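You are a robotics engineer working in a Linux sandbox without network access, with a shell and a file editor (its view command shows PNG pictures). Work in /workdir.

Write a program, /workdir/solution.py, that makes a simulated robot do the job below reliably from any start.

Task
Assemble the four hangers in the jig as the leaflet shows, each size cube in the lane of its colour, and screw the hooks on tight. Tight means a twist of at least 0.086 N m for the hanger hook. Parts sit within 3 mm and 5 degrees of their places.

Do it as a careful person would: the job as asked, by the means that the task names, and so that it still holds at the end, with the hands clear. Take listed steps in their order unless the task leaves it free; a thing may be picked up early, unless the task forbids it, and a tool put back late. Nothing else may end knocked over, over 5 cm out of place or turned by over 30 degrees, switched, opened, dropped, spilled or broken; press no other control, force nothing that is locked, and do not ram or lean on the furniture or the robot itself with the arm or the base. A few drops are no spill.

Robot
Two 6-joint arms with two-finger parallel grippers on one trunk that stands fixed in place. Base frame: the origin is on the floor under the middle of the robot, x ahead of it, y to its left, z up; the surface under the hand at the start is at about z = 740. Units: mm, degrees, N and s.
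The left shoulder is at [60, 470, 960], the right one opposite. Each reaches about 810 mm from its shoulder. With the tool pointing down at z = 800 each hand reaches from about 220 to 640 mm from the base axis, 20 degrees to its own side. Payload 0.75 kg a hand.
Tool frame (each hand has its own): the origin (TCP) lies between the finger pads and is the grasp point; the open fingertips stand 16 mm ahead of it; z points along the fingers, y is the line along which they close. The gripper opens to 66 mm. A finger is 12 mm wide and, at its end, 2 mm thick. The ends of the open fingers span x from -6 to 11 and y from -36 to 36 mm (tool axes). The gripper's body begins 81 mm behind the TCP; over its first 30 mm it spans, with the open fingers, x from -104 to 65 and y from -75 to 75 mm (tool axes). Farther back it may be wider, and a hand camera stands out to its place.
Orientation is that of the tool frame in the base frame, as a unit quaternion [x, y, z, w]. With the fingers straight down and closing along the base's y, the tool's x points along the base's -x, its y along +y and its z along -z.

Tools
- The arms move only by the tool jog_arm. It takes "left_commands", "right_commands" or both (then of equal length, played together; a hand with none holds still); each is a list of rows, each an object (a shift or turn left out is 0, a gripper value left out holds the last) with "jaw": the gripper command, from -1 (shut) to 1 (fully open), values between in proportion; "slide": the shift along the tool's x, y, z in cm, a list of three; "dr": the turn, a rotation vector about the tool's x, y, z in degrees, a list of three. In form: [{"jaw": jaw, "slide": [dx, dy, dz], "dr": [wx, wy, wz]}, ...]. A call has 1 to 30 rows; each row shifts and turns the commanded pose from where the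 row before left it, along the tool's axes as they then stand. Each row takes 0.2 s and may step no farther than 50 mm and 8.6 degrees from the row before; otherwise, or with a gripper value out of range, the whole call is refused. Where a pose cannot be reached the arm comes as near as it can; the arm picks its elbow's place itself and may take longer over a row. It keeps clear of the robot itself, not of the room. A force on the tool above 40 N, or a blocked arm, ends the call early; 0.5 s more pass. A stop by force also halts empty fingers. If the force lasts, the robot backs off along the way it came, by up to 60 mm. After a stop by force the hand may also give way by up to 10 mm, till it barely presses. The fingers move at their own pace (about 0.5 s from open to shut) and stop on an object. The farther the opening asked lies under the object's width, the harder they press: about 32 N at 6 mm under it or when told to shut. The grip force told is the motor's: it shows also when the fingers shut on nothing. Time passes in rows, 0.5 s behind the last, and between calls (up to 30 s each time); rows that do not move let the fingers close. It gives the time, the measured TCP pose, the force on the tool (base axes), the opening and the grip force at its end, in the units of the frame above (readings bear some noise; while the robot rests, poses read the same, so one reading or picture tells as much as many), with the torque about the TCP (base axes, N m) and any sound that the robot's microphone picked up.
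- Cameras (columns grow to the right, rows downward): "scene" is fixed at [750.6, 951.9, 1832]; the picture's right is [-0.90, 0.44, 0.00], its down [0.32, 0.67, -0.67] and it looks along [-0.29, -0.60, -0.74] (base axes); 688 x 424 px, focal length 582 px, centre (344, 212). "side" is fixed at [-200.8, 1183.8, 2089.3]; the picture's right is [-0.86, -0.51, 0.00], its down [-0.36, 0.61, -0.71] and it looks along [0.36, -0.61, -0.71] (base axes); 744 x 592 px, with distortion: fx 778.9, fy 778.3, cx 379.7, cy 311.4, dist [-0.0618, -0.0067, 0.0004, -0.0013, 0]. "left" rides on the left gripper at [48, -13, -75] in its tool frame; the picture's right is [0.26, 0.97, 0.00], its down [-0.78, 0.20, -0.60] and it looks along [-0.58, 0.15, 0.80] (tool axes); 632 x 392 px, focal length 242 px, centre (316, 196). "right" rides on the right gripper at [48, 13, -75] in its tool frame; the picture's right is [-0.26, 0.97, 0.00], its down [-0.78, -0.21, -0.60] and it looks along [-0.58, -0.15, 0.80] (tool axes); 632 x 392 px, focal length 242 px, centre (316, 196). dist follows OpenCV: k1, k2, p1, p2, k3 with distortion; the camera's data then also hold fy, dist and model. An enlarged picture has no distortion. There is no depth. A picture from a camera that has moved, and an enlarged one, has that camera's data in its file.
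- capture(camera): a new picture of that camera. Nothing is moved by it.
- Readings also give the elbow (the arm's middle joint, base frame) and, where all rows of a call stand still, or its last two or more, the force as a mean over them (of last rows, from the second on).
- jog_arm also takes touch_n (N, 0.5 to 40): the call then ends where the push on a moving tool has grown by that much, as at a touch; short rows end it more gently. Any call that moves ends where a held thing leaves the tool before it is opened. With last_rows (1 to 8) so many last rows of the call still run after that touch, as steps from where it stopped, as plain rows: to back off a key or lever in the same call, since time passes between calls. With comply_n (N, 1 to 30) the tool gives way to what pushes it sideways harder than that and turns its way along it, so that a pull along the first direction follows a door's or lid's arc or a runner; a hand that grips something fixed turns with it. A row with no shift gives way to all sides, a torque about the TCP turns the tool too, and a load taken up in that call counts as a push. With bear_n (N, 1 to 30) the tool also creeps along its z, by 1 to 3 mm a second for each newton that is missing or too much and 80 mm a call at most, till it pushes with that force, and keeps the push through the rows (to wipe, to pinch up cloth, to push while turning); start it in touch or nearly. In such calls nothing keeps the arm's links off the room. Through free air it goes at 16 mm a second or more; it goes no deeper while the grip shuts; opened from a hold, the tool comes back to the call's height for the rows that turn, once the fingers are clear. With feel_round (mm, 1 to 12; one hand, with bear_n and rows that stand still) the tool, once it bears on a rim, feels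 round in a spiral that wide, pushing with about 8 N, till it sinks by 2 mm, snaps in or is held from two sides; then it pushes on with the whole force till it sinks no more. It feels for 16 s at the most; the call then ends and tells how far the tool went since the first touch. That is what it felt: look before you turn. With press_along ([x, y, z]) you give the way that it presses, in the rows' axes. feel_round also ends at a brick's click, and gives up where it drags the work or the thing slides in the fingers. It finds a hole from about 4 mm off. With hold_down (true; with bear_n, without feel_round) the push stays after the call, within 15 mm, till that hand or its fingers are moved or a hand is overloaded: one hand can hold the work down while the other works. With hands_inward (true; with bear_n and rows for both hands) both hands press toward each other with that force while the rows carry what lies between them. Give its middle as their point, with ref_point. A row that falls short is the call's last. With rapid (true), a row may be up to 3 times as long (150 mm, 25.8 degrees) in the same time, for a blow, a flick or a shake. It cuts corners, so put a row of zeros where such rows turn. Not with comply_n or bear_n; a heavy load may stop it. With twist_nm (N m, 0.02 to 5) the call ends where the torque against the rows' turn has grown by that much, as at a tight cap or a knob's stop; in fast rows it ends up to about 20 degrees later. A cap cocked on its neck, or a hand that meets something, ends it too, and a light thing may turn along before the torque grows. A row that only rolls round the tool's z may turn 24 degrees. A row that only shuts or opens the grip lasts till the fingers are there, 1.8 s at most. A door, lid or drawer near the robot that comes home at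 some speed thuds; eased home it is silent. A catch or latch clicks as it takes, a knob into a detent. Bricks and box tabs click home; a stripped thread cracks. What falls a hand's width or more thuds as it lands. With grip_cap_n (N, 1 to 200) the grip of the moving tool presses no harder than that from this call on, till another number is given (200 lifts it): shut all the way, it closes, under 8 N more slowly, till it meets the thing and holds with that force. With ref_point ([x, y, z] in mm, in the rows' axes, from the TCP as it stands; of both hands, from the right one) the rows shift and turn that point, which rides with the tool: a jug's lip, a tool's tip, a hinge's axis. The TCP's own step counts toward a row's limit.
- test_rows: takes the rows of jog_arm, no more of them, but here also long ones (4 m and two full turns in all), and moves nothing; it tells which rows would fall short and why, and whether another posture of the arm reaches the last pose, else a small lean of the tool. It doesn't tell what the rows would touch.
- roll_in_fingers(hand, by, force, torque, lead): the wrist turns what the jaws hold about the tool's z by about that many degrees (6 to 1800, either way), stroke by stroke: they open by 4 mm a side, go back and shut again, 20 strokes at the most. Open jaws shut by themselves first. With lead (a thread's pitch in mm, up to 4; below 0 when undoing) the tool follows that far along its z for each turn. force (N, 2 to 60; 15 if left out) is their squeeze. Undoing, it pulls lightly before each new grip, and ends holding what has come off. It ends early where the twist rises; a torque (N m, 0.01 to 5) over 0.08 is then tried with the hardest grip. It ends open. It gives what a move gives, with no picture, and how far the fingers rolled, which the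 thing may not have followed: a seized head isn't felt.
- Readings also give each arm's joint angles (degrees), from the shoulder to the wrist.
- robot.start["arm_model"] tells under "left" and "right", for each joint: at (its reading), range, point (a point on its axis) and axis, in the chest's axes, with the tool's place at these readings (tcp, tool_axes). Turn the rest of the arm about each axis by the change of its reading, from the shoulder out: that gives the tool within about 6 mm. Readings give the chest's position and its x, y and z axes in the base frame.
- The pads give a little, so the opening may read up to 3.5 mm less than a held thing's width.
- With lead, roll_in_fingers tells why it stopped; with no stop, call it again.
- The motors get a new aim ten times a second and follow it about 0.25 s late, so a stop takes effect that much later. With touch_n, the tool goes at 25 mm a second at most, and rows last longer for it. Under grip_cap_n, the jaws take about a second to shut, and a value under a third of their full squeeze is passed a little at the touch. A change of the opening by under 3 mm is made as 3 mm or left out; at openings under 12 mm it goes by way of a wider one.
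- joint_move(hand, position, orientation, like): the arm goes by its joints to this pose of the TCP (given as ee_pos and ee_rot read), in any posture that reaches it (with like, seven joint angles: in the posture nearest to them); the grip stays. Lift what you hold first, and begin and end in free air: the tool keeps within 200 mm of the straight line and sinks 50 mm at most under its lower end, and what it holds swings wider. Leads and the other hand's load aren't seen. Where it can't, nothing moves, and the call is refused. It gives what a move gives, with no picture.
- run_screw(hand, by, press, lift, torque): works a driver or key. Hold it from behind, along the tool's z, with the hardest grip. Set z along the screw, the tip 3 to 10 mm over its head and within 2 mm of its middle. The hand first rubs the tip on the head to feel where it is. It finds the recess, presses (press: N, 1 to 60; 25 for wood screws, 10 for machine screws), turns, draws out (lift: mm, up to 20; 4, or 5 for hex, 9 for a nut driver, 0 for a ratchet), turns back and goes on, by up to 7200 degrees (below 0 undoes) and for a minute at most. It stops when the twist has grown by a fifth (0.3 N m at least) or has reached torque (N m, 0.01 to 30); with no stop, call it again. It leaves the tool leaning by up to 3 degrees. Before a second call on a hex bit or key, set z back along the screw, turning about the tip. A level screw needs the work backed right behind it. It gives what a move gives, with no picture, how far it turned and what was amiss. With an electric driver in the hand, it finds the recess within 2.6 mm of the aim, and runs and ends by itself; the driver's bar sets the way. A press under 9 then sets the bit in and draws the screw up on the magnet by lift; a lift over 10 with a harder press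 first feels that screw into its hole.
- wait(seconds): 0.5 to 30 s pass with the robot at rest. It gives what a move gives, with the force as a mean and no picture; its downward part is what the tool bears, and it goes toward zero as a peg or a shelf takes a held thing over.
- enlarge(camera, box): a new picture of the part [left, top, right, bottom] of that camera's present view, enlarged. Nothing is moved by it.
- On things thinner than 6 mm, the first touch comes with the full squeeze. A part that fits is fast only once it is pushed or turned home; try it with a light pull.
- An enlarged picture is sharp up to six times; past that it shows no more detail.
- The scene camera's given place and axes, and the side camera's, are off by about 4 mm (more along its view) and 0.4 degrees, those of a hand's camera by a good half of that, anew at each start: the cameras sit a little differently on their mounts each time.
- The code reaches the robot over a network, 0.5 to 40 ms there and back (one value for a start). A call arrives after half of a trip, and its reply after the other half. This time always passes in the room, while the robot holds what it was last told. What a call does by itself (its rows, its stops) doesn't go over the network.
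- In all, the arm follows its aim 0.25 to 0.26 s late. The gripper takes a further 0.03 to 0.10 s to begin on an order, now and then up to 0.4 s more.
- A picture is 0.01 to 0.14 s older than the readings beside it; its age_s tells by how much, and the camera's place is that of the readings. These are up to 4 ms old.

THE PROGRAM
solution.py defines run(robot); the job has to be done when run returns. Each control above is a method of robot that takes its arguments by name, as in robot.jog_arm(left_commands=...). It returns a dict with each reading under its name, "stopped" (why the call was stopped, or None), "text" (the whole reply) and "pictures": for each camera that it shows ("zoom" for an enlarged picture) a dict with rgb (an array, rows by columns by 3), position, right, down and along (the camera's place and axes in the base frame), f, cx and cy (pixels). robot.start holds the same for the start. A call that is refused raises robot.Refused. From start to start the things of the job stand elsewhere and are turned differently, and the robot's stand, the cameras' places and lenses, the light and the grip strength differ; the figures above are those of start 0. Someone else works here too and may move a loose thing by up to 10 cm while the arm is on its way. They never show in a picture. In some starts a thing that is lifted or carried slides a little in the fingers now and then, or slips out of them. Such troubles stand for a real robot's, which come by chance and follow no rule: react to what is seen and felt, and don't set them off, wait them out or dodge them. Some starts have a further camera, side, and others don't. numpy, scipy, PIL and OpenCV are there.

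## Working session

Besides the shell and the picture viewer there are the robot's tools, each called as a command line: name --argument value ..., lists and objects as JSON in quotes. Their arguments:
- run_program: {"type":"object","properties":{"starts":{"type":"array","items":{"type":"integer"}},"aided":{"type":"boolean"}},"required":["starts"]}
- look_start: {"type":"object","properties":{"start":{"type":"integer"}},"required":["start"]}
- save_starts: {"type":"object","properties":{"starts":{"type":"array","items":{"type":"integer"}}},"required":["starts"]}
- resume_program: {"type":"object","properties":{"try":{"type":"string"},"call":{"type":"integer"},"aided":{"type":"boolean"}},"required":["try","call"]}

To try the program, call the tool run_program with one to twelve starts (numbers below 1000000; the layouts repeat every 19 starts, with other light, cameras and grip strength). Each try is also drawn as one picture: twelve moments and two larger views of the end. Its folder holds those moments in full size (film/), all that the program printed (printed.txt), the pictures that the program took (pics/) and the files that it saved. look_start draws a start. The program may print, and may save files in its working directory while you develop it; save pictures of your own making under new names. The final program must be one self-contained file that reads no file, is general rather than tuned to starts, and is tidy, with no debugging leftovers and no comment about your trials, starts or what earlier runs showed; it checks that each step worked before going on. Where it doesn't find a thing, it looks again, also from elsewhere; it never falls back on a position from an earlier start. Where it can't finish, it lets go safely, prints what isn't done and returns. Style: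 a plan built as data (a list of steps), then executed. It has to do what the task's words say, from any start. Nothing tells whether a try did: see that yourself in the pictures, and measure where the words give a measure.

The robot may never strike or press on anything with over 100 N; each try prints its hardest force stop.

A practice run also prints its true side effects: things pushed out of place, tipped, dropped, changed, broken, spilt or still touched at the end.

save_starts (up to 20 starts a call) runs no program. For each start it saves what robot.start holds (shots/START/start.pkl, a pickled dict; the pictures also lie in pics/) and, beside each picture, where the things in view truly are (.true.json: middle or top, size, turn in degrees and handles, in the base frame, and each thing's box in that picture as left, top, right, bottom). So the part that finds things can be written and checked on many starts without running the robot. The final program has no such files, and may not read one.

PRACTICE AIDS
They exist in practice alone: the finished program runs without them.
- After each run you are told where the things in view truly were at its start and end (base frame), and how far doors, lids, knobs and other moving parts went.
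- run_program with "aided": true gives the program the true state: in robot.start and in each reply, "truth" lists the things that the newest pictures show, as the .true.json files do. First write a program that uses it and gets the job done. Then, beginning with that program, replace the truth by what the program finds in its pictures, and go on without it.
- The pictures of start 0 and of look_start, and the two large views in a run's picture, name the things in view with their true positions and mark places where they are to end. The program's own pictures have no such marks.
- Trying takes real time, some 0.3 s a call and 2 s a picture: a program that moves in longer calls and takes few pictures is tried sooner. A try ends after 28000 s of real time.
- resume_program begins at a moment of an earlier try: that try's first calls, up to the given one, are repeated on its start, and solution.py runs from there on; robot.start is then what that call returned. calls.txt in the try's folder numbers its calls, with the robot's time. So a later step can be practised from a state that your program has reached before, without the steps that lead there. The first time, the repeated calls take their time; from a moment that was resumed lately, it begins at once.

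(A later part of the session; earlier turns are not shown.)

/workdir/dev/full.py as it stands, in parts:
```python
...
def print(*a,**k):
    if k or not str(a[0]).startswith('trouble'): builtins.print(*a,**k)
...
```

run_program --starts '[0,3,111,95,13,98]' --aided true

```text
start 0: the program ran to its end; ended at 661 s after 453 calls; force stops 0; side effects: none; picture: runs/048_start0/film.png
truly, at the start (base frame, mm): hanger jig middle [454.0, -40.0, 771.0], turned -88.0 degrees; hanger bar middle [435.0, 283.0, 799.0], turned -90.0 degrees; hanger yoke middle [435.0, -323.0, 781.0], turned -90.0 degrees; red size cube middle [382.0, 469.0, 748.0], turned 131.0 degrees; hanger bar middle [490.0, 283.0, 799.0], turned -90.0 degrees; hanger yoke middle [490.0, -323.0, 781.0], turned -90.0 degrees; yellow size cube middle [395.0, 380.0, 760.0], turned -56.0 degrees; hanger bar middle [545.0, 283.0, 799.0], turned -90.0 degrees; hanger yoke middle [545.0, -323.0, 781.0], turned -90.0 degrees; green size cube middle [389.0, 310.0, 760.0], turned -170.0 degrees; hanger bar middle [600.0, 283.0, 799.0], turned -90.0 degrees; hanger yoke middle [600.0, -323.0, 781.0], turned -90.0 degrees; blue size cube middle [359.0, 398.0, 760.0], turned 12.0 degrees; hanger hook middle [355.0, -225.0, 789.0], turned 0.0 degrees; hanger hook middle [355.0, -293.0, 789.0], turned 0.0 degrees; hanger hook middle [355.0, -361.0, 789.0], turned 0.0 degrees
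truly, at the end (base frame, mm): hanger jig middle [455.0, -39.0, 771.0], turned -88.0 degrees; hanger bar middle [435.0, 283.0, 799.0], turned -90.0 degrees; hanger yoke middle [435.0, -323.0, 781.0], turned -90.0 degrees; red size cube middle [382.0, 469.0, 748.0], turned 131.0 degrees; hanger bar middle [490.0, 283.0, 799.0], turned -90.0 degrees; hanger yoke middle [490.0, -323.0, 781.0], turned -90.0 degrees; yellow size cube middle [395.0, 380.0, 760.0], turned -56.0 degrees; hanger bar middle [545.0, 283.0, 799.0], turned -90.0 degrees; hanger yoke middle [545.0, -323.0, 781.0], turned -90.0 degrees; green size cube middle [389.0, 310.0, 760.0], turned -170.0 degrees; hanger bar middle [490.0, -38.0, 813.0], turned -88.0 degrees; hanger yoke middle [490.0, -38.0, 807.0], turned -88.0 degrees; blue size cube middle [359.0, 398.0, 760.0], turned 12.0 degrees; hanger hook middle [355.0, -225.0, 789.0], turned 0.0 degrees; hanger hook middle [355.0, -293.0, 789.0], turned 0.0 degrees; hanger hook middle [355.0, -361.0, 789.0], turned 0.0 degrees

start 3: the program ran to its end; ended at 1774 s after 1237 calls; force stops 0; side effects: hg yoke3 is still touched; picture: runs/048_start3/film.png
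truly, at the start (base frame, mm): hanger jig middle [465.0, -20.0, 771.0], turned -90.0 degrees; hanger bar middle [435.0, 283.0, 799.0], turned -90.0 degrees; hanger yoke middle [435.0, -323.0, 781.0], turned -90.0 degrees; red size cube middle [299.0, 451.0, 748.0], turned -131.0 degrees; hanger bar middle [490.0, 283.0, 799.0], turned -90.0 degrees; hanger yoke middle [490.0, -323.0, 781.0], turned -90.0 degrees; yellow size cube middle [356.0, 475.0, 748.0], turned -117.0 degrees; hanger bar middle [545.0, 283.0, 799.0], turned -90.0 degrees; hanger yoke middle [545.0, -323.0, 781.0], turned -90.0 degrees; green size cube middle [287.0, 287.0, 748.0], turned 88.0 degrees; hanger bar middle [600.0, 283.0, 799.0], turned -90.0 degrees; hanger yoke middle [600.0, -323.0, 781.0], turned -90.0 degrees; blue size cube middle [281.0, 396.0, 748.0], turned 84.0 degrees; hanger hook middle [355.0, -225.0, 789.0], turned 0.0 degrees; hanger hook middle [355.0, -293.0, 789.0], turned 0.0 degrees; hanger hook middle [355.0, -361.0, 789.0], turned 0.0 degrees
truly, at the end (base frame, mm): hanger jig middle [463.0, -20.0, 771.0], turned -91.0 degrees; hanger bar middle [436.0, 284.0, 799.0], turned -90.0 degrees; hanger yoke middle [436.0, -322.0, 781.0], turned -90.0 degrees; red size cube middle [299.0, 451.0, 748.0], turned -131.0 degrees; hanger bar middle [491.0, 284.0, 799.0], turned -90.0 degrees; hanger yoke middle [491.0, -322.0, 781.0], turned -90.0 degrees; yellow size cube middle [356.0, 475.0, 748.0], turned -117.0 degrees; hanger bar middle [546.0, 284.0, 799.0], turned -90.0 degrees; hanger yoke middle [546.0, -322.0, 781.0], turned -90.0 degrees; green size cube middle [287.0, 287.0, 748.0], turned 88.0 degrees; hanger bar middle [499.0, -20.0, 813.0], turned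 -91.0 degrees; hanger yoke middle [500.0, -20.0, 807.0], turned -91.0 degrees; blue size cube middle [281.0, 396.0, 748.0], turned 84.0 degrees; hanger hook middle [356.0, -224.0, 789.0], turned 0.0 degrees; hanger hook middle [356.0, -292.0, 789.0], turned 0.0 degrees; hanger hook middle [356.0, -360.0, 789.0], turned 0.0 degrees

start 111: the program ran to its end; ended at 649 s after 446 calls; force stops 0; side effects: none; picture: runs/048_start111/film.png
truly, at the start (base frame, mm): hanger jig middle [465.0, -120.0, 771.0], turned -90.0 degrees; hanger bar middle [435.0, 183.0, 799.0], turned -90.0 degrees; hanger yoke middle [435.0, -423.0, 781.0], turned -90.0 degrees; red size cube middle [340.0, 196.0, 760.0], turned 165.0 degrees; hanger bar middle [490.0, 183.0, 799.0], turned -90.0 degrees; hanger yoke middle [490.0, -423.0, 781.0], turned -90.0 degrees; yellow size cube middle [354.0, 357.0, 748.0], turned -156.0 degrees; hanger bar middle [545.0, 183.0, 799.0], turned -90.0 degrees; hanger yoke middle [545.0, -423.0, 781.0], turned -90.0 degrees; green size cube middle [296.0, 336.0, 748.0], turned -2.0 degrees; hanger bar middle [600.0, 183.0, 799.0], turned -90.0 degrees; hanger yoke middle [600.0, -423.0, 781.0], turned -90.0 degrees; blue size cube middle [440.0, 351.0, 748.0], turned 39.0 degrees; hanger hook middle [355.0, -325.0, 789.0], turned 0.0 degrees; hanger hook middle [355.0, -393.0, 789.0], turned 0.0 degrees; hanger hook middle [355.0, -461.0, 789.0], turned 0.0 degrees
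truly, at the end (base frame, mm): hanger jig middle [466.0, -120.0, 771.0], turned -90.0 degrees; hanger bar middle [501.0, -120.0, 813.0], turned -90.0 degrees; hanger yoke middle [435.0, -423.0, 781.0], turned -90.0 degrees; red size cube middle [340.0, 196.0, 760.0], turned 165.0 degrees; hanger bar middle [490.0, 183.0, 799.0], turned -90.0 degrees; hanger yoke middle [490.0, -423.0, 781.0], turned -90.0 degrees; yellow size cube middle [354.0, 357.0, 748.0], turned -156.0 degrees; hanger bar middle [545.0, 183.0, 799.0], turned -90.0 degrees; hanger yoke middle [545.0, -423.0, 781.0], turned -90.0 degrees; green size cube middle [296.0, 336.0, 748.0], turned -2.0 degrees; hanger bar middle [600.0, 183.0, 799.0], turned -90.0 degrees; hanger yoke middle [501.0, -120.0, 807.0], turned -90.0 degrees; blue size cube middle [440.0, 351.0, 748.0], turned 39.0 degrees; hanger hook middle [355.0, -325.0, 789.0], turned 0.0 degrees; hanger hook middle [355.0, -393.0, 789.0], turned 0.0 degrees; hanger hook middle [355.0, -461.0, 789.0], turned 0.0 degrees

start 95: the program ran to its end; ended at 1465 s after 961 calls; force stops 0; side effects: none; picture: runs/048_start95/film.png
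truly, at the start (base frame, mm): hanger jig middle [454.0, -40.0, 771.0], turned -88.0 degrees; hanger bar middle [435.0, 283.0, 799.0], turned -90.0 degrees; hanger yoke middle [435.0, -323.0, 781.0], turned -90.0 degrees; red size cube middle [382.0, 469.0, 748.0], turned 131.0 degrees; hanger bar middle [490.0, 283.0, 799.0], turned -90.0 degrees; hanger yoke middle [490.0, -323.0, 781.0], turned -90.0 degrees; yellow size cube middle [395.0, 380.0, 760.0], turned -56.0 degrees; hanger bar middle [545.0, 283.0, 799.0], turned -90.0 degrees; hanger yoke middle [545.0, -323.0, 781.0], turned -90.0 degrees; green size cube middle [389.0, 310.0, 760.0], turned -170.0 degrees; hanger bar middle [600.0, 283.0, 799.0], turned -90.0 degrees; hanger yoke middle [600.0, -323.0, 781.0], turned -90.0 degrees; blue size cube middle [359.0, 398.0, 760.0], turned 12.0 degrees; hanger hook middle [355.0, -225.0, 789.0], turned 0.0 degrees; hanger hook middle [355.0, -293.0, 789.0], turned 0.0 degrees; hanger hook middle [355.0, -361.0, 789.0], turned 0.0 degrees
truly, at the end (base frame, mm): hanger jig middle [458.0, -36.0, 771.0], turned -87.0 degrees; hanger bar middle [436.0, 284.0, 799.0], turned -90.0 degrees; hanger yoke middle [436.0, -322.0, 781.0], turned -90.0 degrees; red size cube middle [382.0, 469.0, 748.0], turned 131.0 degrees; hanger bar middle [491.0, 284.0, 799.0], turned -90.0 degrees; hanger yoke middle [491.0, -322.0, 781.0], turned -90.0 degrees; yellow size cube middle [396.0, 381.0, 760.0], turned -56.0 degrees; hanger bar middle [546.0, 284.0, 799.0], turned -90.0 degrees; hanger yoke middle [546.0, -322.0, 781.0], turned -90.0 degrees; green size cube middle [390.0, 311.0, 760.0], turned -170.0 degrees; hanger bar middle [493.0, -35.0, 813.0], turned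 -87.0 degrees; hanger yoke middle [493.0, -35.0, 807.0], turned -87.0 degrees; blue size cube middle [360.0, 399.0, 760.0], turned 12.0 degrees; hanger hook middle [356.0, -224.0, 789.0], turned 0.0 degrees; hanger hook middle [356.0, -292.0, 789.0], turned 0.0 degrees; hanger hook middle [356.0, -360.0, 789.0], turned 0.0 degrees

start 13: the program ran to its end; ended at 1971 s after 1309 calls; force stops 0; side effects: none; picture: runs/048_start13/film.png
truly, at the start (base frame, mm): hanger jig middle [515.0, -70.0, 771.0], turned -90.0 degrees; hanger bar middle [485.0, 233.0, 799.0], turned -90.0 degrees; hanger yoke middle [485.0, -373.0, 781.0], turned -90.0 degrees; red size cube middle [391.0, 325.0, 760.0], turned -179.0 degrees; hanger bar middle [540.0, 233.0, 799.0], turned -90.0 degrees; hanger yoke middle [540.0, -373.0, 781.0], turned -90.0 degrees; yellow size cube middle [374.0, 188.0, 760.0], turned 113.0 degrees; hanger bar middle [595.0, 233.0, 799.0], turned -90.0 degrees; hanger yoke middle [595.0, -373.0, 781.0], turned -90.0 degrees; green size cube middle [361.0, 338.0, 760.0], turned 83.0 degrees; hanger bar middle [650.0, 233.0, 799.0], turned -90.0 degrees; hanger yoke middle [650.0, -373.0, 781.0], turned -90.0 degrees; blue size cube middle [409.0, 427.0, 748.0], turned -164.0 degrees; hanger hook middle [405.0, -275.0, 789.0], turned 0.0 degrees; hanger hook middle [405.0, -343.0, 789.0], turned 0.0 degrees; hanger hook middle [405.0, -411.0, 789.0], turned 0.0 degrees
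truly, at the end (base frame, mm): hanger jig middle [506.0, -67.0, 771.0], turned -94.0 degrees; hanger bar middle [486.0, 235.0, 799.0], turned -90.0 degrees; hanger yoke middle [540.0, -70.0, 807.0], turned -94.0 degrees; red size cube middle [392.0, 327.0, 760.0], turned -178.0 degrees; hanger bar middle [541.0, 235.0, 799.0], turned -90.0 degrees; hanger yoke middle [541.0, -371.0, 781.0], turned -90.0 degrees; yellow size cube middle [375.0, 190.0, 760.0], turned 113.0 degrees; hanger bar middle [596.0, 235.0, 799.0], turned -90.0 degrees; hanger yoke middle [596.0, -371.0, 781.0], turned -90.0 degrees; green size cube middle [362.0, 340.0, 760.0], turned 83.0 degrees; hanger bar middle [540.0, -69.0, 813.0], turned -94.0 degrees; hanger yoke middle [651.0, -371.0, 781.0], turned -90.0 degrees; blue size cube middle [409.0, 427.0, 748.0], turned -164.0 degrees; hanger hook middle [406.0, -273.0, 789.0], turned 0.0 degrees; hanger hook middle [406.0, -341.0, 789.0], turned 0.0 degrees; hanger hook middle [406.0, -409.0, 789.0], turned 0.0 degrees

start 98: the program ran to its end; ended at 281 s after 200 calls; force stops 0; side effects: none; picture: runs/048_start98/film.png
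truly, at the start (base frame, mm): hanger jig middle [465.0, -20.0, 771.0], turned -90.0 degrees; hanger bar middle [435.0, 283.0, 799.0], turned -90.0 degrees; hanger yoke middle [435.0, -323.0, 781.0], turned -90.0 degrees; red size cube middle [299.0, 451.0, 748.0], turned -131.0 degrees; hanger bar middle [490.0, 283.0, 799.0], turned -90.0 degrees; hanger yoke middle [490.0, -323.0, 781.0], turned -90.0 degrees; yellow size cube middle [356.0, 475.0, 748.0], turned -117.0 degrees; hanger bar middle [545.0, 283.0, 799.0], turned -90.0 degrees; hanger yoke middle [545.0, -323.0, 781.0], turned -90.0 degrees; green size cube middle [287.0, 287.0, 748.0], turned 88.0 degrees; hanger bar middle [600.0, 283.0, 799.0], turned -90.0 degrees; hanger yoke middle [600.0, -323.0, 781.0], turned -90.0 degrees; blue size cube middle [281.0, 396.0, 748.0], turned 84.0 degrees; hanger hook middle [355.0, -225.0, 789.0], turned 0.0 degrees; hanger hook middle [355.0, -293.0, 789.0], turned 0.0 degrees; hanger hook middle [355.0, -361.0, 789.0], turned 0.0 degrees
truly, at the end (base frame, mm): hanger jig middle [465.0, -20.0, 771.0], turned -90.0 degrees; hanger bar middle [435.0, 283.0, 799.0], turned -90.0 degrees; hanger yoke middle [435.0, -323.0, 781.0], turned -90.0 degrees; red size cube middle [299.0, 451.0, 748.0], turned -131.0 degrees; hanger bar middle [490.0, 283.0, 799.0], turned -90.0 degrees; hanger yoke middle [490.0, -323.0, 781.0], turned -90.0 degrees; yellow size cube middle [356.0, 475.0, 748.0], turned -117.0 degrees; hanger bar middle [545.0, 283.0, 799.0], turned -90.0 degrees; hanger yoke middle [545.0, -323.0, 781.0], turned -90.0 degrees; green size cube middle [287.0, 287.0, 748.0], turned 88.0 degrees; hanger bar middle [500.0, -21.0, 813.0], turned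 -90.0 degrees; hanger yoke middle [600.0, -323.0, 781.0], turned -90.0 degrees; blue size cube middle [281.0, 396.0, 748.0], turned 84.0 degrees; hanger hook middle [355.0, -225.0, 789.0], turned 0.0 degrees; hanger hook middle [355.0, -293.0, 789.0], turned 0.0 degrees; hanger hook middle [355.0, -361.0, 789.0], turned 0.0 degrees
```

```bash
cd /workdir; for s in 0 3 111 95 13 98; do echo == $s; grep -E "yoke .*: " runs/048_start$s/log.txt | tail -1| cut -c16-140; grep TRIAL runs/048_start$s/log.txt | sed -E 's/.*TRIAL //; s/\.0,/,/g; s/\.0\]/]/g; s/ +/ /g; s/\(\[[0-9]+, -?[0-9]+, ([0-9]+)\], -?[0-9]+, ([0-9]+)\) \(\[([0-9]+), (-?[0-9]+), 771\], (-?[0-9]+), 0\)/z\1 t\2 J\3,\4,\5/; s/^(.) \[[^]]*\]/\1/; s/moved \[ ?([-0-9.]+) [^]]*\]/m\1/' | paste - - ; done
```

```text
== 0
yoke green: right from [ 602.98 -319.33  752.44] to [489.63 -35.68 778.2 ] place tilt 20 20 cost 1.58 
B [16.3 5.5 0.8] m-0.4 z807 t0 J454,-40,-88	A [5.1 5. 1.2] m-0.4 z807 t1 J454,-40,-88
A [1.3] m-0.2 z807 t1 J454,-40,-88	B [12.2 8.3 4.1 3.8 0.5] m-0. z807 t0 J454,-40,-88
B [16. 7.2 0.2] m0.1 z807 t0 J454,-40,-88	A [5.7 0.2] m-0. z808 t0 J454,-40,-88
A [0.7] m-0.1 z807 t0 J454,-40,-88	B [15. 4.6 0.4] m0. z808 t0 J454,-40,-88
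B [16. 6.5 1. ] m0.1 z807 t0 J454,-40,-88	A [5.4 0.2] m0.1 z807 t0 J454,-40,-88
A [0.8] m1.1 z809 t0 J454,-40,-88	B [16.6 7.5 0.9] m0.6 z807 t0 J454,-40,-88
B [13.9 10. 10. 8.7 8.2 8. ] m0. z812 t2 J455,-39,-88	A [8.9 7.5 6.7 6.3] m-0.3 z812 t2 J455,-39,-88
A [13.9 1.7] m-0.8 z807 t1 J455,-39,-88	B [16.3 12.9 6.7 5.3 4.8 4.5] m0.7 z812 t2 J455,-39,-88
B [14.8 8.2 5.3 0.7] m0.4 z808 t2 J455,-39,-88	A [5.9 0.9] m0.2 z807 t1 J455,-39,-88
A [1.2] m-0.5 z808 t0 J455,-39,-88	B [15. 8.4 0.2] m-0.2 z807 t0 J455,-39,-88
B [15.8 4.9 0.2] m-0.3 z808 t1 J455,-39,-88	A [1.3] m-0.2 z809 t1 J455,-39,-88
A [ 5.3 -0. ] m0.7 z808 t1 J455,-39,-88	B [16.9 8.9 4.4 4.6 4.1 -0.3] m0.1 z809 t1 J455,-39,-88
B [15.9 6.5 2.4] m-0.1 z808 t0 J455,-39,-88	A [1.5] m-0.1 z807 t1 J455,-39,-88
A [0.8] m0.2 z808 t0 J455,-39,-88	B [14.2 9.2 1. ] m1.3 z809 t1 J455,-39,-88
== 3
yoke green: right from [ 599.65 -329.27  752.26] to [500.9  -25.54 778.2 ] place tilt 25 25 cost 1.63 
B [15.8 4.6 -0.2] m-0.6 z807 t0 J465,-20,-90	A [-0.1] m-0.4 z807 t0 J465,-20,-90
A [-0.1] m-0.6 z807 t0 J465,-20,-90	B [15.2 4. -0. ] m-0.4 z807 t0 J465,-20,-90
B [15. 6.8 0.6] m-0.4 z808 t0 J465,-20,-90	A [7. 4.8 1.1] m-0.5 z810 t0 J465,-20,-90
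A [7. 4.8 0.8] m-0.8 z807 t1 J465,-20,-90	B [16.1 5.7 0.8] m0.2 z808 t1 J465,-20,-90
B [16.8 7. 0.3] m0.5 z807 t0 J465,-20,-90	A [ 4.4 -0.3] m0.4 z808 t1 J465,-21,-90
A [0.9] m1.1 z808 t0 J465,-21,-90	B [15.8 6.4 0.6] m1.1 z808 t1 J465,-21,-90
B [17. 6.2 4.5 4.3 4. 4. ] m0.1 z813 t2 J465,-20,-90	A [4.3 4. 3.9 4.3] m0.3 z812 t2 J465,-20,-90
A [12.1 5.9 5.7 5.7] m2. z814 t3 J465,-20,-90	B [16.9 10.5 5.8 5.6 3.6 3.2] m1.2 z812 t2 J465,-20,-90
B [12.3 8.1 3.7 4. 1.3] m0.2 z809 t1 J465,-20,-90	A [4.4 3.9 0.3] m0.6 z808 t1 J465,-20,-90
A [10.8 5.6 5.2 4.7] m1.8 z812 t2 J465,-20,-90	B [16.4 3.9 0.2] m-0.2 z807 t0 J465,-20,-90
B [15.4 4.6 0.1] m-0.4 z807 t0 J465,-20,-90	A [0.2] m-0.6 z808 t0 J465,-20,-90
A [0.7] m0.2 z807 t0 J465,-20,-90	B [15.2 3.9 2.2] m-0.1 z807 t0 J465,-20,-90
B [13.2 9.4 9. 7.6 7. 6.1] m0.3 z811 t2 J466,-19,-90	A [5.6 5.1 0.9] m-0.1 z808 t0 J466,-19,-90
A [5.1 4.9 1.5] m-0.2 z807 t0 J466,-19,-90	B [15.2 3.7 2.1] m-0.1 z807 t0 J466,-19,-90
B [15.3 6.6 0.7] m-0.8 z807 t1 J467,-17,-90	A [4.6 0.7] m-0.7 z807 t0 J467,-17,-90
A [1.4] m-0. z808 t1 J467,-17,-90	B [13.3 6.1 0. ] m-0.2 z807 t1 J467,-17,-90
B [14.4 7.7 7. 7. 4.1 -0. ] m0.7 z810 t2 J467,-17,-90	A [6.9 4.7 0.2] m0.2 z808 t1 J467,-17,-90
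A [7.2 5.2 0.4] m-0.2 z809 t0 J467,-17,-90	B [15.6 7.8 7.3 0. ] m0. z808 t1 J467,-17,-90
B [13.3 8.3 5.6 0.4] m0.3 z807 t1 J467,-18,-90	A [5.6 5.4 0.6] m0.4 z808 t1 J467,-18,-90
A [ 4. -0.7] m1.3 z810 t0 J467,-18,-90	B [14.5 5.8 -0.3] m1.2 z810 t0 J467,-18,-90
B [14.7 5.4 4. 0.5] m-1.8 z807 t1 J467,-18,-90	A [1.] m-0.7 z807 t1 J467,-18,-90
A [7.4 0.4] m0. z807 t1 J467,-18,-90	B [14.8 10.4 7. 0.2] m0. z807 t2 J467,-18,-90
B [15.5 7. 4.6 -0.3] m0.8 z807 t2 J467,-18,-90	A [7.5 1. ] m0.4 z807 t1 J467,-18,-90
A [8.6 7.4 6.5 5.6] m1. z814 t2 J467,-17,-90	B [12. 8.9 8.7 9.9 8.6 6.9] m1.5 z812 t2 J468,-16,-90
B [11.2 5.8 4.9 5.7 1.3] m-0.7 z809 t0 J468,-16,-90	A [4.3 0.8] m-0.4 z807 t0 J468,-16,-90
A [0.7] m1. z808 t1 J468,-16,-90	B [15.7 8.7 0.5] m0.7 z812 t0 J468,-16,-90
B [19.6 7.1 0.6] m-0.6 z811 t0 J468,-16,-90	A [2.9 1. ] m-0.4 z808 t0 J468,-16,-90
A [1.3] m0.2 z807 t0 J467,-16,-90	B [18.2 5.1 4.8 0.7] m0.1 z809 t0 J467,-16,-90
B [31.5 28.4 27.1 26. 23.4 5.2] m0.2 z817 t4 J469,-15,-90	A [-0.5] m0.8 z809 t2 J469,-15,-90
A [-0.4] m0. z808 t2 J469,-15,-90	B [14.6 7.2 4.1 3.9 3.2 0.7] m0.6 z811 t3 J469,-15,-90
B [14.8 7.4 6.8 4.9 4.4 -0.4] m0.2 z808 t2 J469,-15,-90	A [7.4 7.1 7.1 0.7] m0.4 z810 t2 J469,-15,-90
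A [0.8] m-0.2 z808 t2 J469,-15,-90	B [12.3 7.7 5.3 0.5] m0. z807 t0 J469,-15,-90
B [16.6 8.8 1.4] m0.6 z811 t2 J469,-15,-90	A [1.1] m-0.2 z808 t1 J469,-15,-90
A [-0.1] m2.6 z810 t3 J469,-15,-90	B the right arm was stopped: it fell short
B [12.1 11.3 10.5 9.4 4.9 3.9] m-1.4 z814 t3 J469,-15,-90	A [4.4 4.2 4. 1.4] m0.6 z811 t2 J466,-18,-90
A [ 6. 5.4 -1.8] m1.5 z807 t0 J466,-18,-90	B [15.9 0.7 0.2] m0.6 z807 t1 J464,-20,-91
B [16.3 0.7 0.5] m1. z807 t1 J463,-20,-91	A [ 3. -1.1] m0.9 z807 t1 J463,-21,-91
A [0.2] m-0. z807 t2 J463,-21,-91	B [15.2 4.4 3.8 -0.5] m0.5 z807 t3 J463,-20,-91
B [15.8 1.2 0.6] m0.9 z807 t3 J463,-20,-91	A the right arm does not reach
A the right arm does not reach	B the right arm does not reach
B the right arm does not reach	A the right arm does not reach
A the right arm does not reach	B the right arm does not reach
== 111
yoke green: right from [ 609.89 -418.28  752.08] to [ 508.24 -114.59  778.2 ] place tilt 5 5 cost 1.51 
B [15.7 6.2 -0.8] m-0.3 z807 t0 J465,-120,-90	A [-0.4] m-0.4 z807 t0 J465,-120,-90
A [-0.5] m0.9 z807 t0 J465,-120,-90	B [15.6 4.5 -0.9] m-0.5 z807 t1 J465,-120,-90
B [16.3 6.8 -1. ] m-0.2 z807 t0 J465,-120,-90	A [-0.4] m-0.4 z808 t0 J465,-120,-90
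A [-0.2] m-0.4 z808 t1 J465,-120,-90	B [16.1 6.1 -0. ] m-0.6 z808 t1 J465,-120,-90
B [14.2 8. 3.8 3.9 4. 3.6] m1. z811 t2 J465,-120,-90	A [4.1 4. 4. 3.7] m0. z812 t2 J465,-121,-90
A [-1.5] m1.3 z807 t0 J465,-121,-90	B [15.4 4.9 -0.8] m-0.4 z807 t1 J465,-121,-90
B [15.1 6.2 5.5 4.4 3.2 3. ] m0.6 z811 t2 J466,-120,-90	A [-0.3] m-1.3 z807 t1 J466,-120,-90
A [11. 0.7] m0.8 z809 t1 J466,-120,-90	B [13.6 8.8 5.9 5.6 5.7 5.8] m-0.3 z814 t3 J466,-120,-90
B [16.1 8.1 3.9 5.1 5.1 5.1] m-0.6 z814 t3 J466,-120,-90	A [0.2] m1.9 z808 t2 J466,-120,-90
A [0.3] m-0.7 z809 t1 J466,-120,-90	B [14.7 6.4 -2.2] m0.2 z807 t0 J466,-120,-90
B [16.3 6.9 0.8] m0.2 z809 t1 J466,-120,-90	A [1.2] m-1.2 z809 t2 J466,-120,-90
A [10.1 5.8 3.2 3.4] m-1.2 z812 t2 J466,-120,-90	B [16. 7. 5.5 2.8 1.4] m-0.6 z809 t1 J466,-120,-90
B [15.1 7.8 1.2] m-0. z807 t0 J466,-120,-90	A [ 5.2 -1.8] m0.1 z808 t1 J466,-120,-90
A [0.1] m0.6 z809 t1 J466,-120,-90	B [15.9 5.8 -0.3] m0.2 z807 t0 J466,-120,-90
== 95
yoke green: right from [ 601.38 -319.89  752.36] to [488.52 -35.72 778.2 ] place tilt 20 20 cost 1.58 
B [13.7 3.8 1. ] m-0.3 z807 t0 J454,-40,-88	A [0.9] m-0.9 z807 t1 J454,-40,-88
A [15.2 3.2 3. 2.5] m-0.7 z807 t1 J454,-40,-88	B [16.5 4.7 1.5] m-0.2 z807 t0 J454,-40,-88
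B [14.2 6.9 1.3] m0. z807 t0 J455,-40,-88	A [5.2 0.8] m0.1 z807 t0 J454,-40,-88
A [1.] m-0.1 z807 t0 J454,-40,-88	B [13.6 7.7 1.3] m-0. z808 t0 J454,-40,-88
B [15.9 7.4 0.3] m-0.6 z808 t0 J454,-40,-88	A [11.9 9.1 4.3 3.9] m-3.8 z807 t0 J455,-40,-88
A [16.5 12.2 3.7 3.4] m1.1 z807 t1 J455,-39,-88	B [15.1 5.5 0.7] m1.3 z807 t1 J455,-39,-88
B [15.6 6. 5.8 1. ] m-1.8 z807 t1 J455,-39,-88	A [8.2 8. 5.8 1. ] m-1.8 z807 t0 J455,-39,-88
A [7.7 5.2 1.3] m-0.9 z807 t1 J455,-39,-88	B [14.8 8.6 8.5 1.2] m-0.7 z807 t1 J456,-39,-88
B [15. 8.6 8.1 8.1 8. 5.4] m-0.7 z812 t3 J456,-38,-88	A [7.6 7.8 0.6] m0.6 z807 t2 J456,-38,-88
A [1.4] m-0.4 z807 t0 J456,-38,-88	B [13.4 8.5 8.3 1.4] m-0.5 z807 t1 J456,-38,-88
B [13.6 9.3 5.6 1.2] m-0.4 z807 t2 J456,-38,-88	A [1.2] m-0.4 z807 t1 J456,-38,-88
A [11.5 7.8 7.9 7.9] m-1.7 z814 t3 J456,-39,-88	B [15.2 12.7 12.8 8.1 7.8 5.7] m-1.3 z812 t2 J456,-39,-88
B [16.3 7.4 1.7] m0.4 z807 t1 J456,-39,-88	A [6.9 8.3 8.6 8.4] m-2.8 z814 t3 J456,-39,-88
A [11.2 1.1] m0.8 z807 t1 J456,-39,-88	B [15.7 10.5 5.7 5.6 5.1 0.8] m0.3 z807 t1 J455,-39,-88
B [15. 5.5 -0.1] m-0.1 z807 t0 J455,-39,-88	A [5.2 5.6 1.4] m-0.9 z807 t0 J455,-39,-88
A [13.6 2. ] m-1. z807 t0 J456,-39,-88	B [16.5 11.4 11.4 11.3 8.4 3.1] m0.8 z807 t0 J456,-38,-88
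B [15.6 5.6 4.7 4.5 4.3 4.4] m-0.6 z807 t0 J456,-38,-88	A [7.1 6.5 6.1 5.3] m-1.8 z811 t2 J456,-38,-88
A [8.2 8.1 6.8 2.5] m-0.3 z807 t1 J457,-37,-88	B [16.6 8.1 8.1 8.4 6.8 2.7] m-2.6 z807 t2 J457,-36,-88
B [17.7 10.2 9.7 8.1 6.4 4.9] m-0.8 z811 t3 J457,-36,-88	A [12.6 7. 8.8 5.6] m-1.3 z811 t2 J458,-36,-88
A [5.2 1.1] m0.9 z807 t0 J458,-36,-87	B [15.8 6.1 5.7 1.5] m1. z807 t2 J458,-35,-87
B [15. 9.9 9.9 2.2] m-0.1 z809 t7 J458,-35,-87	A [6.6 5.6 1.1] m-0.8 z807 t1 J458,-35,-87
A [8. 1.5] m-0.5 z808 t2 J458,-35,-87	B [14.5 8.5 8.5 8.2 8.2 6. ] m-6.4 z815 t3 J458,-35,-87
B [14.5 11. 7.4 7. 6.2 5.4] m2.4 z815 t3 J458,-35,-87	A [6.9 1.5] m1. z810 t3 J458,-35,-87
A [1.3] m-1.8 z810 t2 J458,-35,-87	B [16.1 6.7 1.2] m-0.5 z808 t2 J458,-35,-87
B [15.3 7.5 3.1 -1.3] m-0.1 z810 t5 J458,-35,-87	A [ 3.5 -1.1] m-1. z808 t4 J458,-35,-87
A [6.1 5.8 6. 5.4] m-1.7 z815 t3 J458,-36,-87	B [15.2 6.4 4.4 -0.3] m0.3 z808 t4 J458,-36,-87
B [16.1 5. 1. ] m0. z811 t4 J458,-36,-87	A [-0.6] m0. z808 t4 J458,-36,-87
A [ 4.5 -0.2] m0.4 z809 t2 J458,-36,-87	B [14.4 6.6 0.1] m-0.9 z809 t2 J458,-36,-87
== 13
yoke green: right from [ 486.73 -370.82  752.43] to [538.93 -72.64 778.2 ] place tilt 20 20 cost 1.62 
B [16.3 3.9 0. ] m-0.1 z807 t1 J503,-73,-95	A [ 3.6 -0.1] m0. z807 t0 J503,-73,-95
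A [0.3] m-0. z807 t0 J503,-73,-95	B [13.5 3.5 -0.2] m0.5 z808 t0 J503,-73,-95
B [15. 5.4 0. ] m0. z807 t0 J503,-73,-95	A [0.2] m-0. z808 t0 J503,-73,-95
A [0.3] m-0.3 z807 t0 J503,-73,-95	B [14.6 4.8 -0. ] m-0.1 z807 t0 J503,-73,-95
B [16.1 5.8 0.1] m0.1 z807 t0 J503,-73,-95	A [1.3] m-0. z811 t0 J503,-73,-95
A [-0.6] m1.1 z807 t0 J503,-73,-95	B [11.4 5. 0.2] m0.4 z807 t0 J503,-73,-95
B [15.1 6.2 5.4 4.5 3.9 3.2] m-0.6 z811 t2 J504,-72,-95	A [6.4 5.8 4.9 4.2] m0.2 z811 t2 J504,-72,-95
A [12.3 4. 4. 3.9] m0.7 z811 t2 J504,-72,-95	B [13.2 13.3 13.1 13.1 5.4 4.4] m0.2 z811 t2 J504,-71,-95
B [11.8 5.5 0.2] m1.5 z808 t1 J504,-71,-95	A [0.2] m1.8 z808 t1 J504,-71,-95
A [ 4.3 4.3 3.6 -0.6] m0.3 z810 t1 J505,-71,-95	B [11. 7.3 4.1 4. 4.4 4.2] m-1.3 z817 t2 J505,-71,-95
B [14.8 6. 4.6 3.5 0.6] m-1.7 z809 t1 J505,-70,-95	A [4. 0.1] m-0.2 z807 t0 J505,-70,-95
A [7.3 7.1 4.9 1.2] m-1.7 z810 t3 J505,-70,-95	B [16.6 8.5 5.8 5.4 0.7] m-0.2 z809 t1 J505,-70,-95
B [15.8 7.2 1.8] m-1.2 z812 t1 J505,-70,-95	A [7.4 0.6] m0.3 z810 t1 J505,-70,-95
A [ 4.7 4.3 -0.2] m-1.3 z808 t1 J505,-70,-95	B [14.1 6.3 5. 1.3] m-0.9 z808 t0 J505,-70,-95
B [14.1 10.3 5. 4. 3.9 0.5] m-0.9 z808 t0 J505,-69,-95	A [5.1 5.7 5.4 5. ] m1.6 z812 t2 J505,-69,-95
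A [1.3] m0.3 z809 t2 J505,-69,-95	B [14.4 5.7 1.4] m-1. z810 t2 J505,-69,-95
B [16.5 9.1 1.1] m-0.5 z807 t2 J505,-69,-95	A [7.7 1.3] m0.1 z809 t2 J505,-69,-95
A [8. 1.2] m-1.4 z807 t2 J505,-69,-95	B [15.5 7.5 6.3 1.7] m-1.2 z810 t0 J505,-69,-95
B [15.4 5.9 1.7] m-1.5 z808 t2 J505,-69,-95	A [2.3] m-0.1 z808 t1 J505,-69,-95
A [0.4] m1.6 z808 t3 J505,-69,-95	B [16.7 6. 0.7] m-0.5 z807 t2 J505,-69,-95
B [14.1 8.2 8.1 6.9 5.9 5.1] m-0.4 z811 t1 J505,-69,-95	A [6. 6. 5.6 5.3] m0.2 z811 t2 J505,-68,-95
A [7.9 5.1 1.3] m-0.1 z809 t2 J505,-68,-95	B [16.4 8. 7.6 7.4 7.7 7.7] m-3.9 z816 t3 J505,-68,-95
B [16.5 8.9 5.1 5.2 5.1 1.2] m-0.3 z811 t5 J505,-68,-95	A [1.4] m-0.6 z808 t3 J505,-68,-95
A [5. 4.5 0.5] m-0.1 z810 t1 J505,-68,-95	B [16.9 7.4 1. ] m0.1 z807 t1 J505,-68,-95
B [16. 8.1 0.7] m-0.5 z809 t2 J505,-68,-95	A [0.8] m0.7 z812 t4 J505,-69,-95
A [10.7 10.1 10.4 10.4] m0.4 z823 t2 J505,-69,-95	B [15.9 10.3 6.7 6.8 6.4 6.2] m1.7 z816 t2 J505,-69,-95
B [16.2 6.8 5.1 5.1 1.6] m-0.7 z808 t0 J505,-69,-95	A [7.6 7.3 7.3 7.3] m-2.5 z816 t3 J505,-69,-95
A [6.9 4.2 1. ] m1.2 z809 t3 J505,-69,-95	B [14.6 9. 5.6 5.4 4.5 4.6] m-2.1 z816 t5 J505,-69,-95
B [15. 5.1 0.9] m-2.2 z807 t1 J505,-69,-95	A [1.8] m0.2 z811 t2 J505,-69,-95
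A [5.8 1.1] m1.6 z812 t3 J505,-69,-95	B [16.4 4.7 1.3] m0. z807 t2 J505,-69,-95
B [15. 3.8 1.5] m0.2 z807 t2 J505,-69,-95	A [1.5] m0.2 z807 t2 J505,-69,-95
A [1.4] m-0.7 z809 t1 J505,-69,-95	B [13.8 6.1 1.1] m-1.1 z807 t1 J505,-69,-95
B [13.8 7.2 5.4 1.4] m0.1 z807 t1 J505,-69,-95	A [5.6 0.7] m1.6 z808 t1 J505,-69,-95
A [ 5.1 -3. ] m1.2 z808 t0 J505,-69,-95	B [15.6 5.8 -0.8] m2.5 z807 t0 J505,-69,-95
B [13.9 5.8 5.2 1.3] m-2.2 z810 t2 J505,-69,-95	A [5.8 1.4] m-1.5 z807 t4 J505,-68,-95
A [5.8 5.9 5.4 4.9] m1.1 z811 t3 J506,-68,-95	B [16.6 6.1 1.4] m-1. z807 t3 J506,-68,-95
B [15.1 8.1 1.3] m0.9 z807 t3 J506,-68,-95	A [6.4 5. 1.3] m1.2 z808 t4 J506,-68,-95
A [9.8 1.4] m-0.2 z808 t4 J506,-67,-95	B [13.9 5.5 1.4] m-0.1 z807 t4 J506,-67,-95
B [16.8 8.3 5.3 5.5 5.8 4.6] m0. z811 t4 J506,-67,-94	A [6. 5.2 4.5 0.4] m-0.1 z807 t3 J507,-66,-94
A [7. 6.8 5.4 5.1] m2.8 z816 t4 J507,-66,-94	B [16.5 9.3 7.5 7.4 7.4 7.3] m3.6 z813 t4 J507,-66,-94
B [16.1 8.4 8. 1.3] m-0.9 z807 t2 J507,-66,-94	A [8.3 1.1] m-0.5 z808 t2 J506,-66,-94
A [7.4 7.3 5.2 1.1] m0.3 z808 t1 J506,-66,-94	B [15.1 9.4 5.1 1.2] m0.5 z808 t1 J506,-67,-94
== 98
 yoke green: right from [ 599.05 -328.83  752.41] to [500.81 -24.46 778.2 ] place tilt 25 25 cost 1.63 
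```

```bash
cd /workdir; tail -12 runs/048_start98/log.txt | cut -c1-170; grep -h SHORTFALL runs/04[78]*/log.txt | cut -c1-250; grep -h stays runs/04[78]*/log.txt | cut -c16-100; python3 -c "
import numpy as np
r=np.random.default_rng(1)
for k in range(14): print(k,(np.clip(r.normal(size=5),-1.6,1.6)*(1,.8,1,1,2)).round(1))" | sed -n '5p;7p;8p'
```

```text
  264  193 f126    stray yoke [ 598.37 -328.07  753.5 ] 0.69 558
  264  193 f126      guess 2.82 [ 602.64 -323.58  754.54] [-0.14  0.06  0.99]
  264  193 f127    stray yoke [ 598.39 -327.97  753.48] 0.69 559
  264  193 f127      guess 2.77 [ 600.15 -325.88  753.51] [-0.01  0.    1.  ]
  264  193 f128    stray yoke [ 598.31 -328.03  753.46] 0.69 558
  264  193 f128      guess 2.75 [ 605.84 -315.73  750.84] [-0.18  0.09  0.98]
  264  193 f129    stray yoke [ 598.41 -326.27  753.41] 0.67 562
  272  194 f129    tour 52 0.85 [ 513.87 -312.82 1015.27]
  274  196 f129    tour 52 0.81 [ 529.57 -473.37  971.85]
  277  198 f129    tour 52 0.85 [ 466.73 -235.32  971.85]
  281  200 f131    examine yoke [ 598.41 -327.81  753.15] [-0.01 -0.    1.  ] 0.7 474
  281  200 f131 the yoke was not where it had been
 1638 1155 f538    SHORTFALL ['right hand out of reach, approached as far as the arm can: row 1 (row 1: joint 2 at its end (1 is at the shoulder); short by 24.0 mm and 2.0 degrees)'] [ 42.32  68.63  14.22   9.53  88.33 -43.77]
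   stays bar [ 0.26 -2.03 -0.48] [ 0.04 -0.05 -0.06] 0.79 423
    stays yoke [ 0.17  0.17 -0.08] [-0.09 -0.09 -0.06] 0.51 651
   stays bar [ 1.57 -1.52 -1.47] [ 0.03 -0.2  -0.06] 0.76 511
    stays bar [ 1.58  0.46 -2.09] [ 0.13 -0.24 -0.07] 0.78 561
   stays bar [ 0.58 -0.56 -0.83] [-0.   -0.21  0.13] 0.74 592
    stays bar [ 1.48 -0.33 -1.14] [ 0.12  0.59 -0.14] 0.72 380
   stays bar [ 0.22 -0.78 -2.07] [ 0.05 -0.07 -0.01] 0.81 591
    stays yoke [-0.99 -1.24  1.44] [-0.07  0.11  0.16] 0.59 747
   stays bar [ 0.8   0.08 -1.72] [-0.06 -0.4  -0.02] 0.78 341
    stays yoke [-0.31  1.43 -0.94] [ 0.22 -0.34  0.13] 0.54 607
   stays bar [ 0.35 -1.9  -1.57] [0.41 0.51 0.12] 0.76 490
    stays yoke [ 1.54  3.   -3.54] [0.8  0.08 0.  ] 0.56 650
   stays bar [ 0.66 -0.9  -0.26] [0.27 0.22 0.41] 0.74 370
    stays yoke [ 0.36 -1.3   2.74] [ 0.79 -0.13  0.31] 0.63 649
   stays bar [ 1.32 -0.65 -1.06] [-0.01 -0.36  0.15] 0.73 391
    stays yoke [0.27 1.85 2.14] [-0.09  1.07  0.27] 0.52 701
   stays bar [ 0.66  0.07 -2.12] [ 0.01 -0.14  0.02] 0.77 469
   stays bar [ 0.16 -1.55 -1.79] [ 0.12 -0.21  0.04] 0.76 497
    stays yoke [4.12 0.79 1.08] [-3.43 -1.11  0.18] 0.49 891
    stays bar [ 2.62 -1.51 -4.31] [0.28 0.94 0.2 ] 0.79 404
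4 [ 0.  -0.2  1.3  1.  -3.2]
6 [ 1.6 -0.9 -0.4  1.6  1.3]
7 [ 0.7 -0.4 -1.6  0.2  0.2]
```

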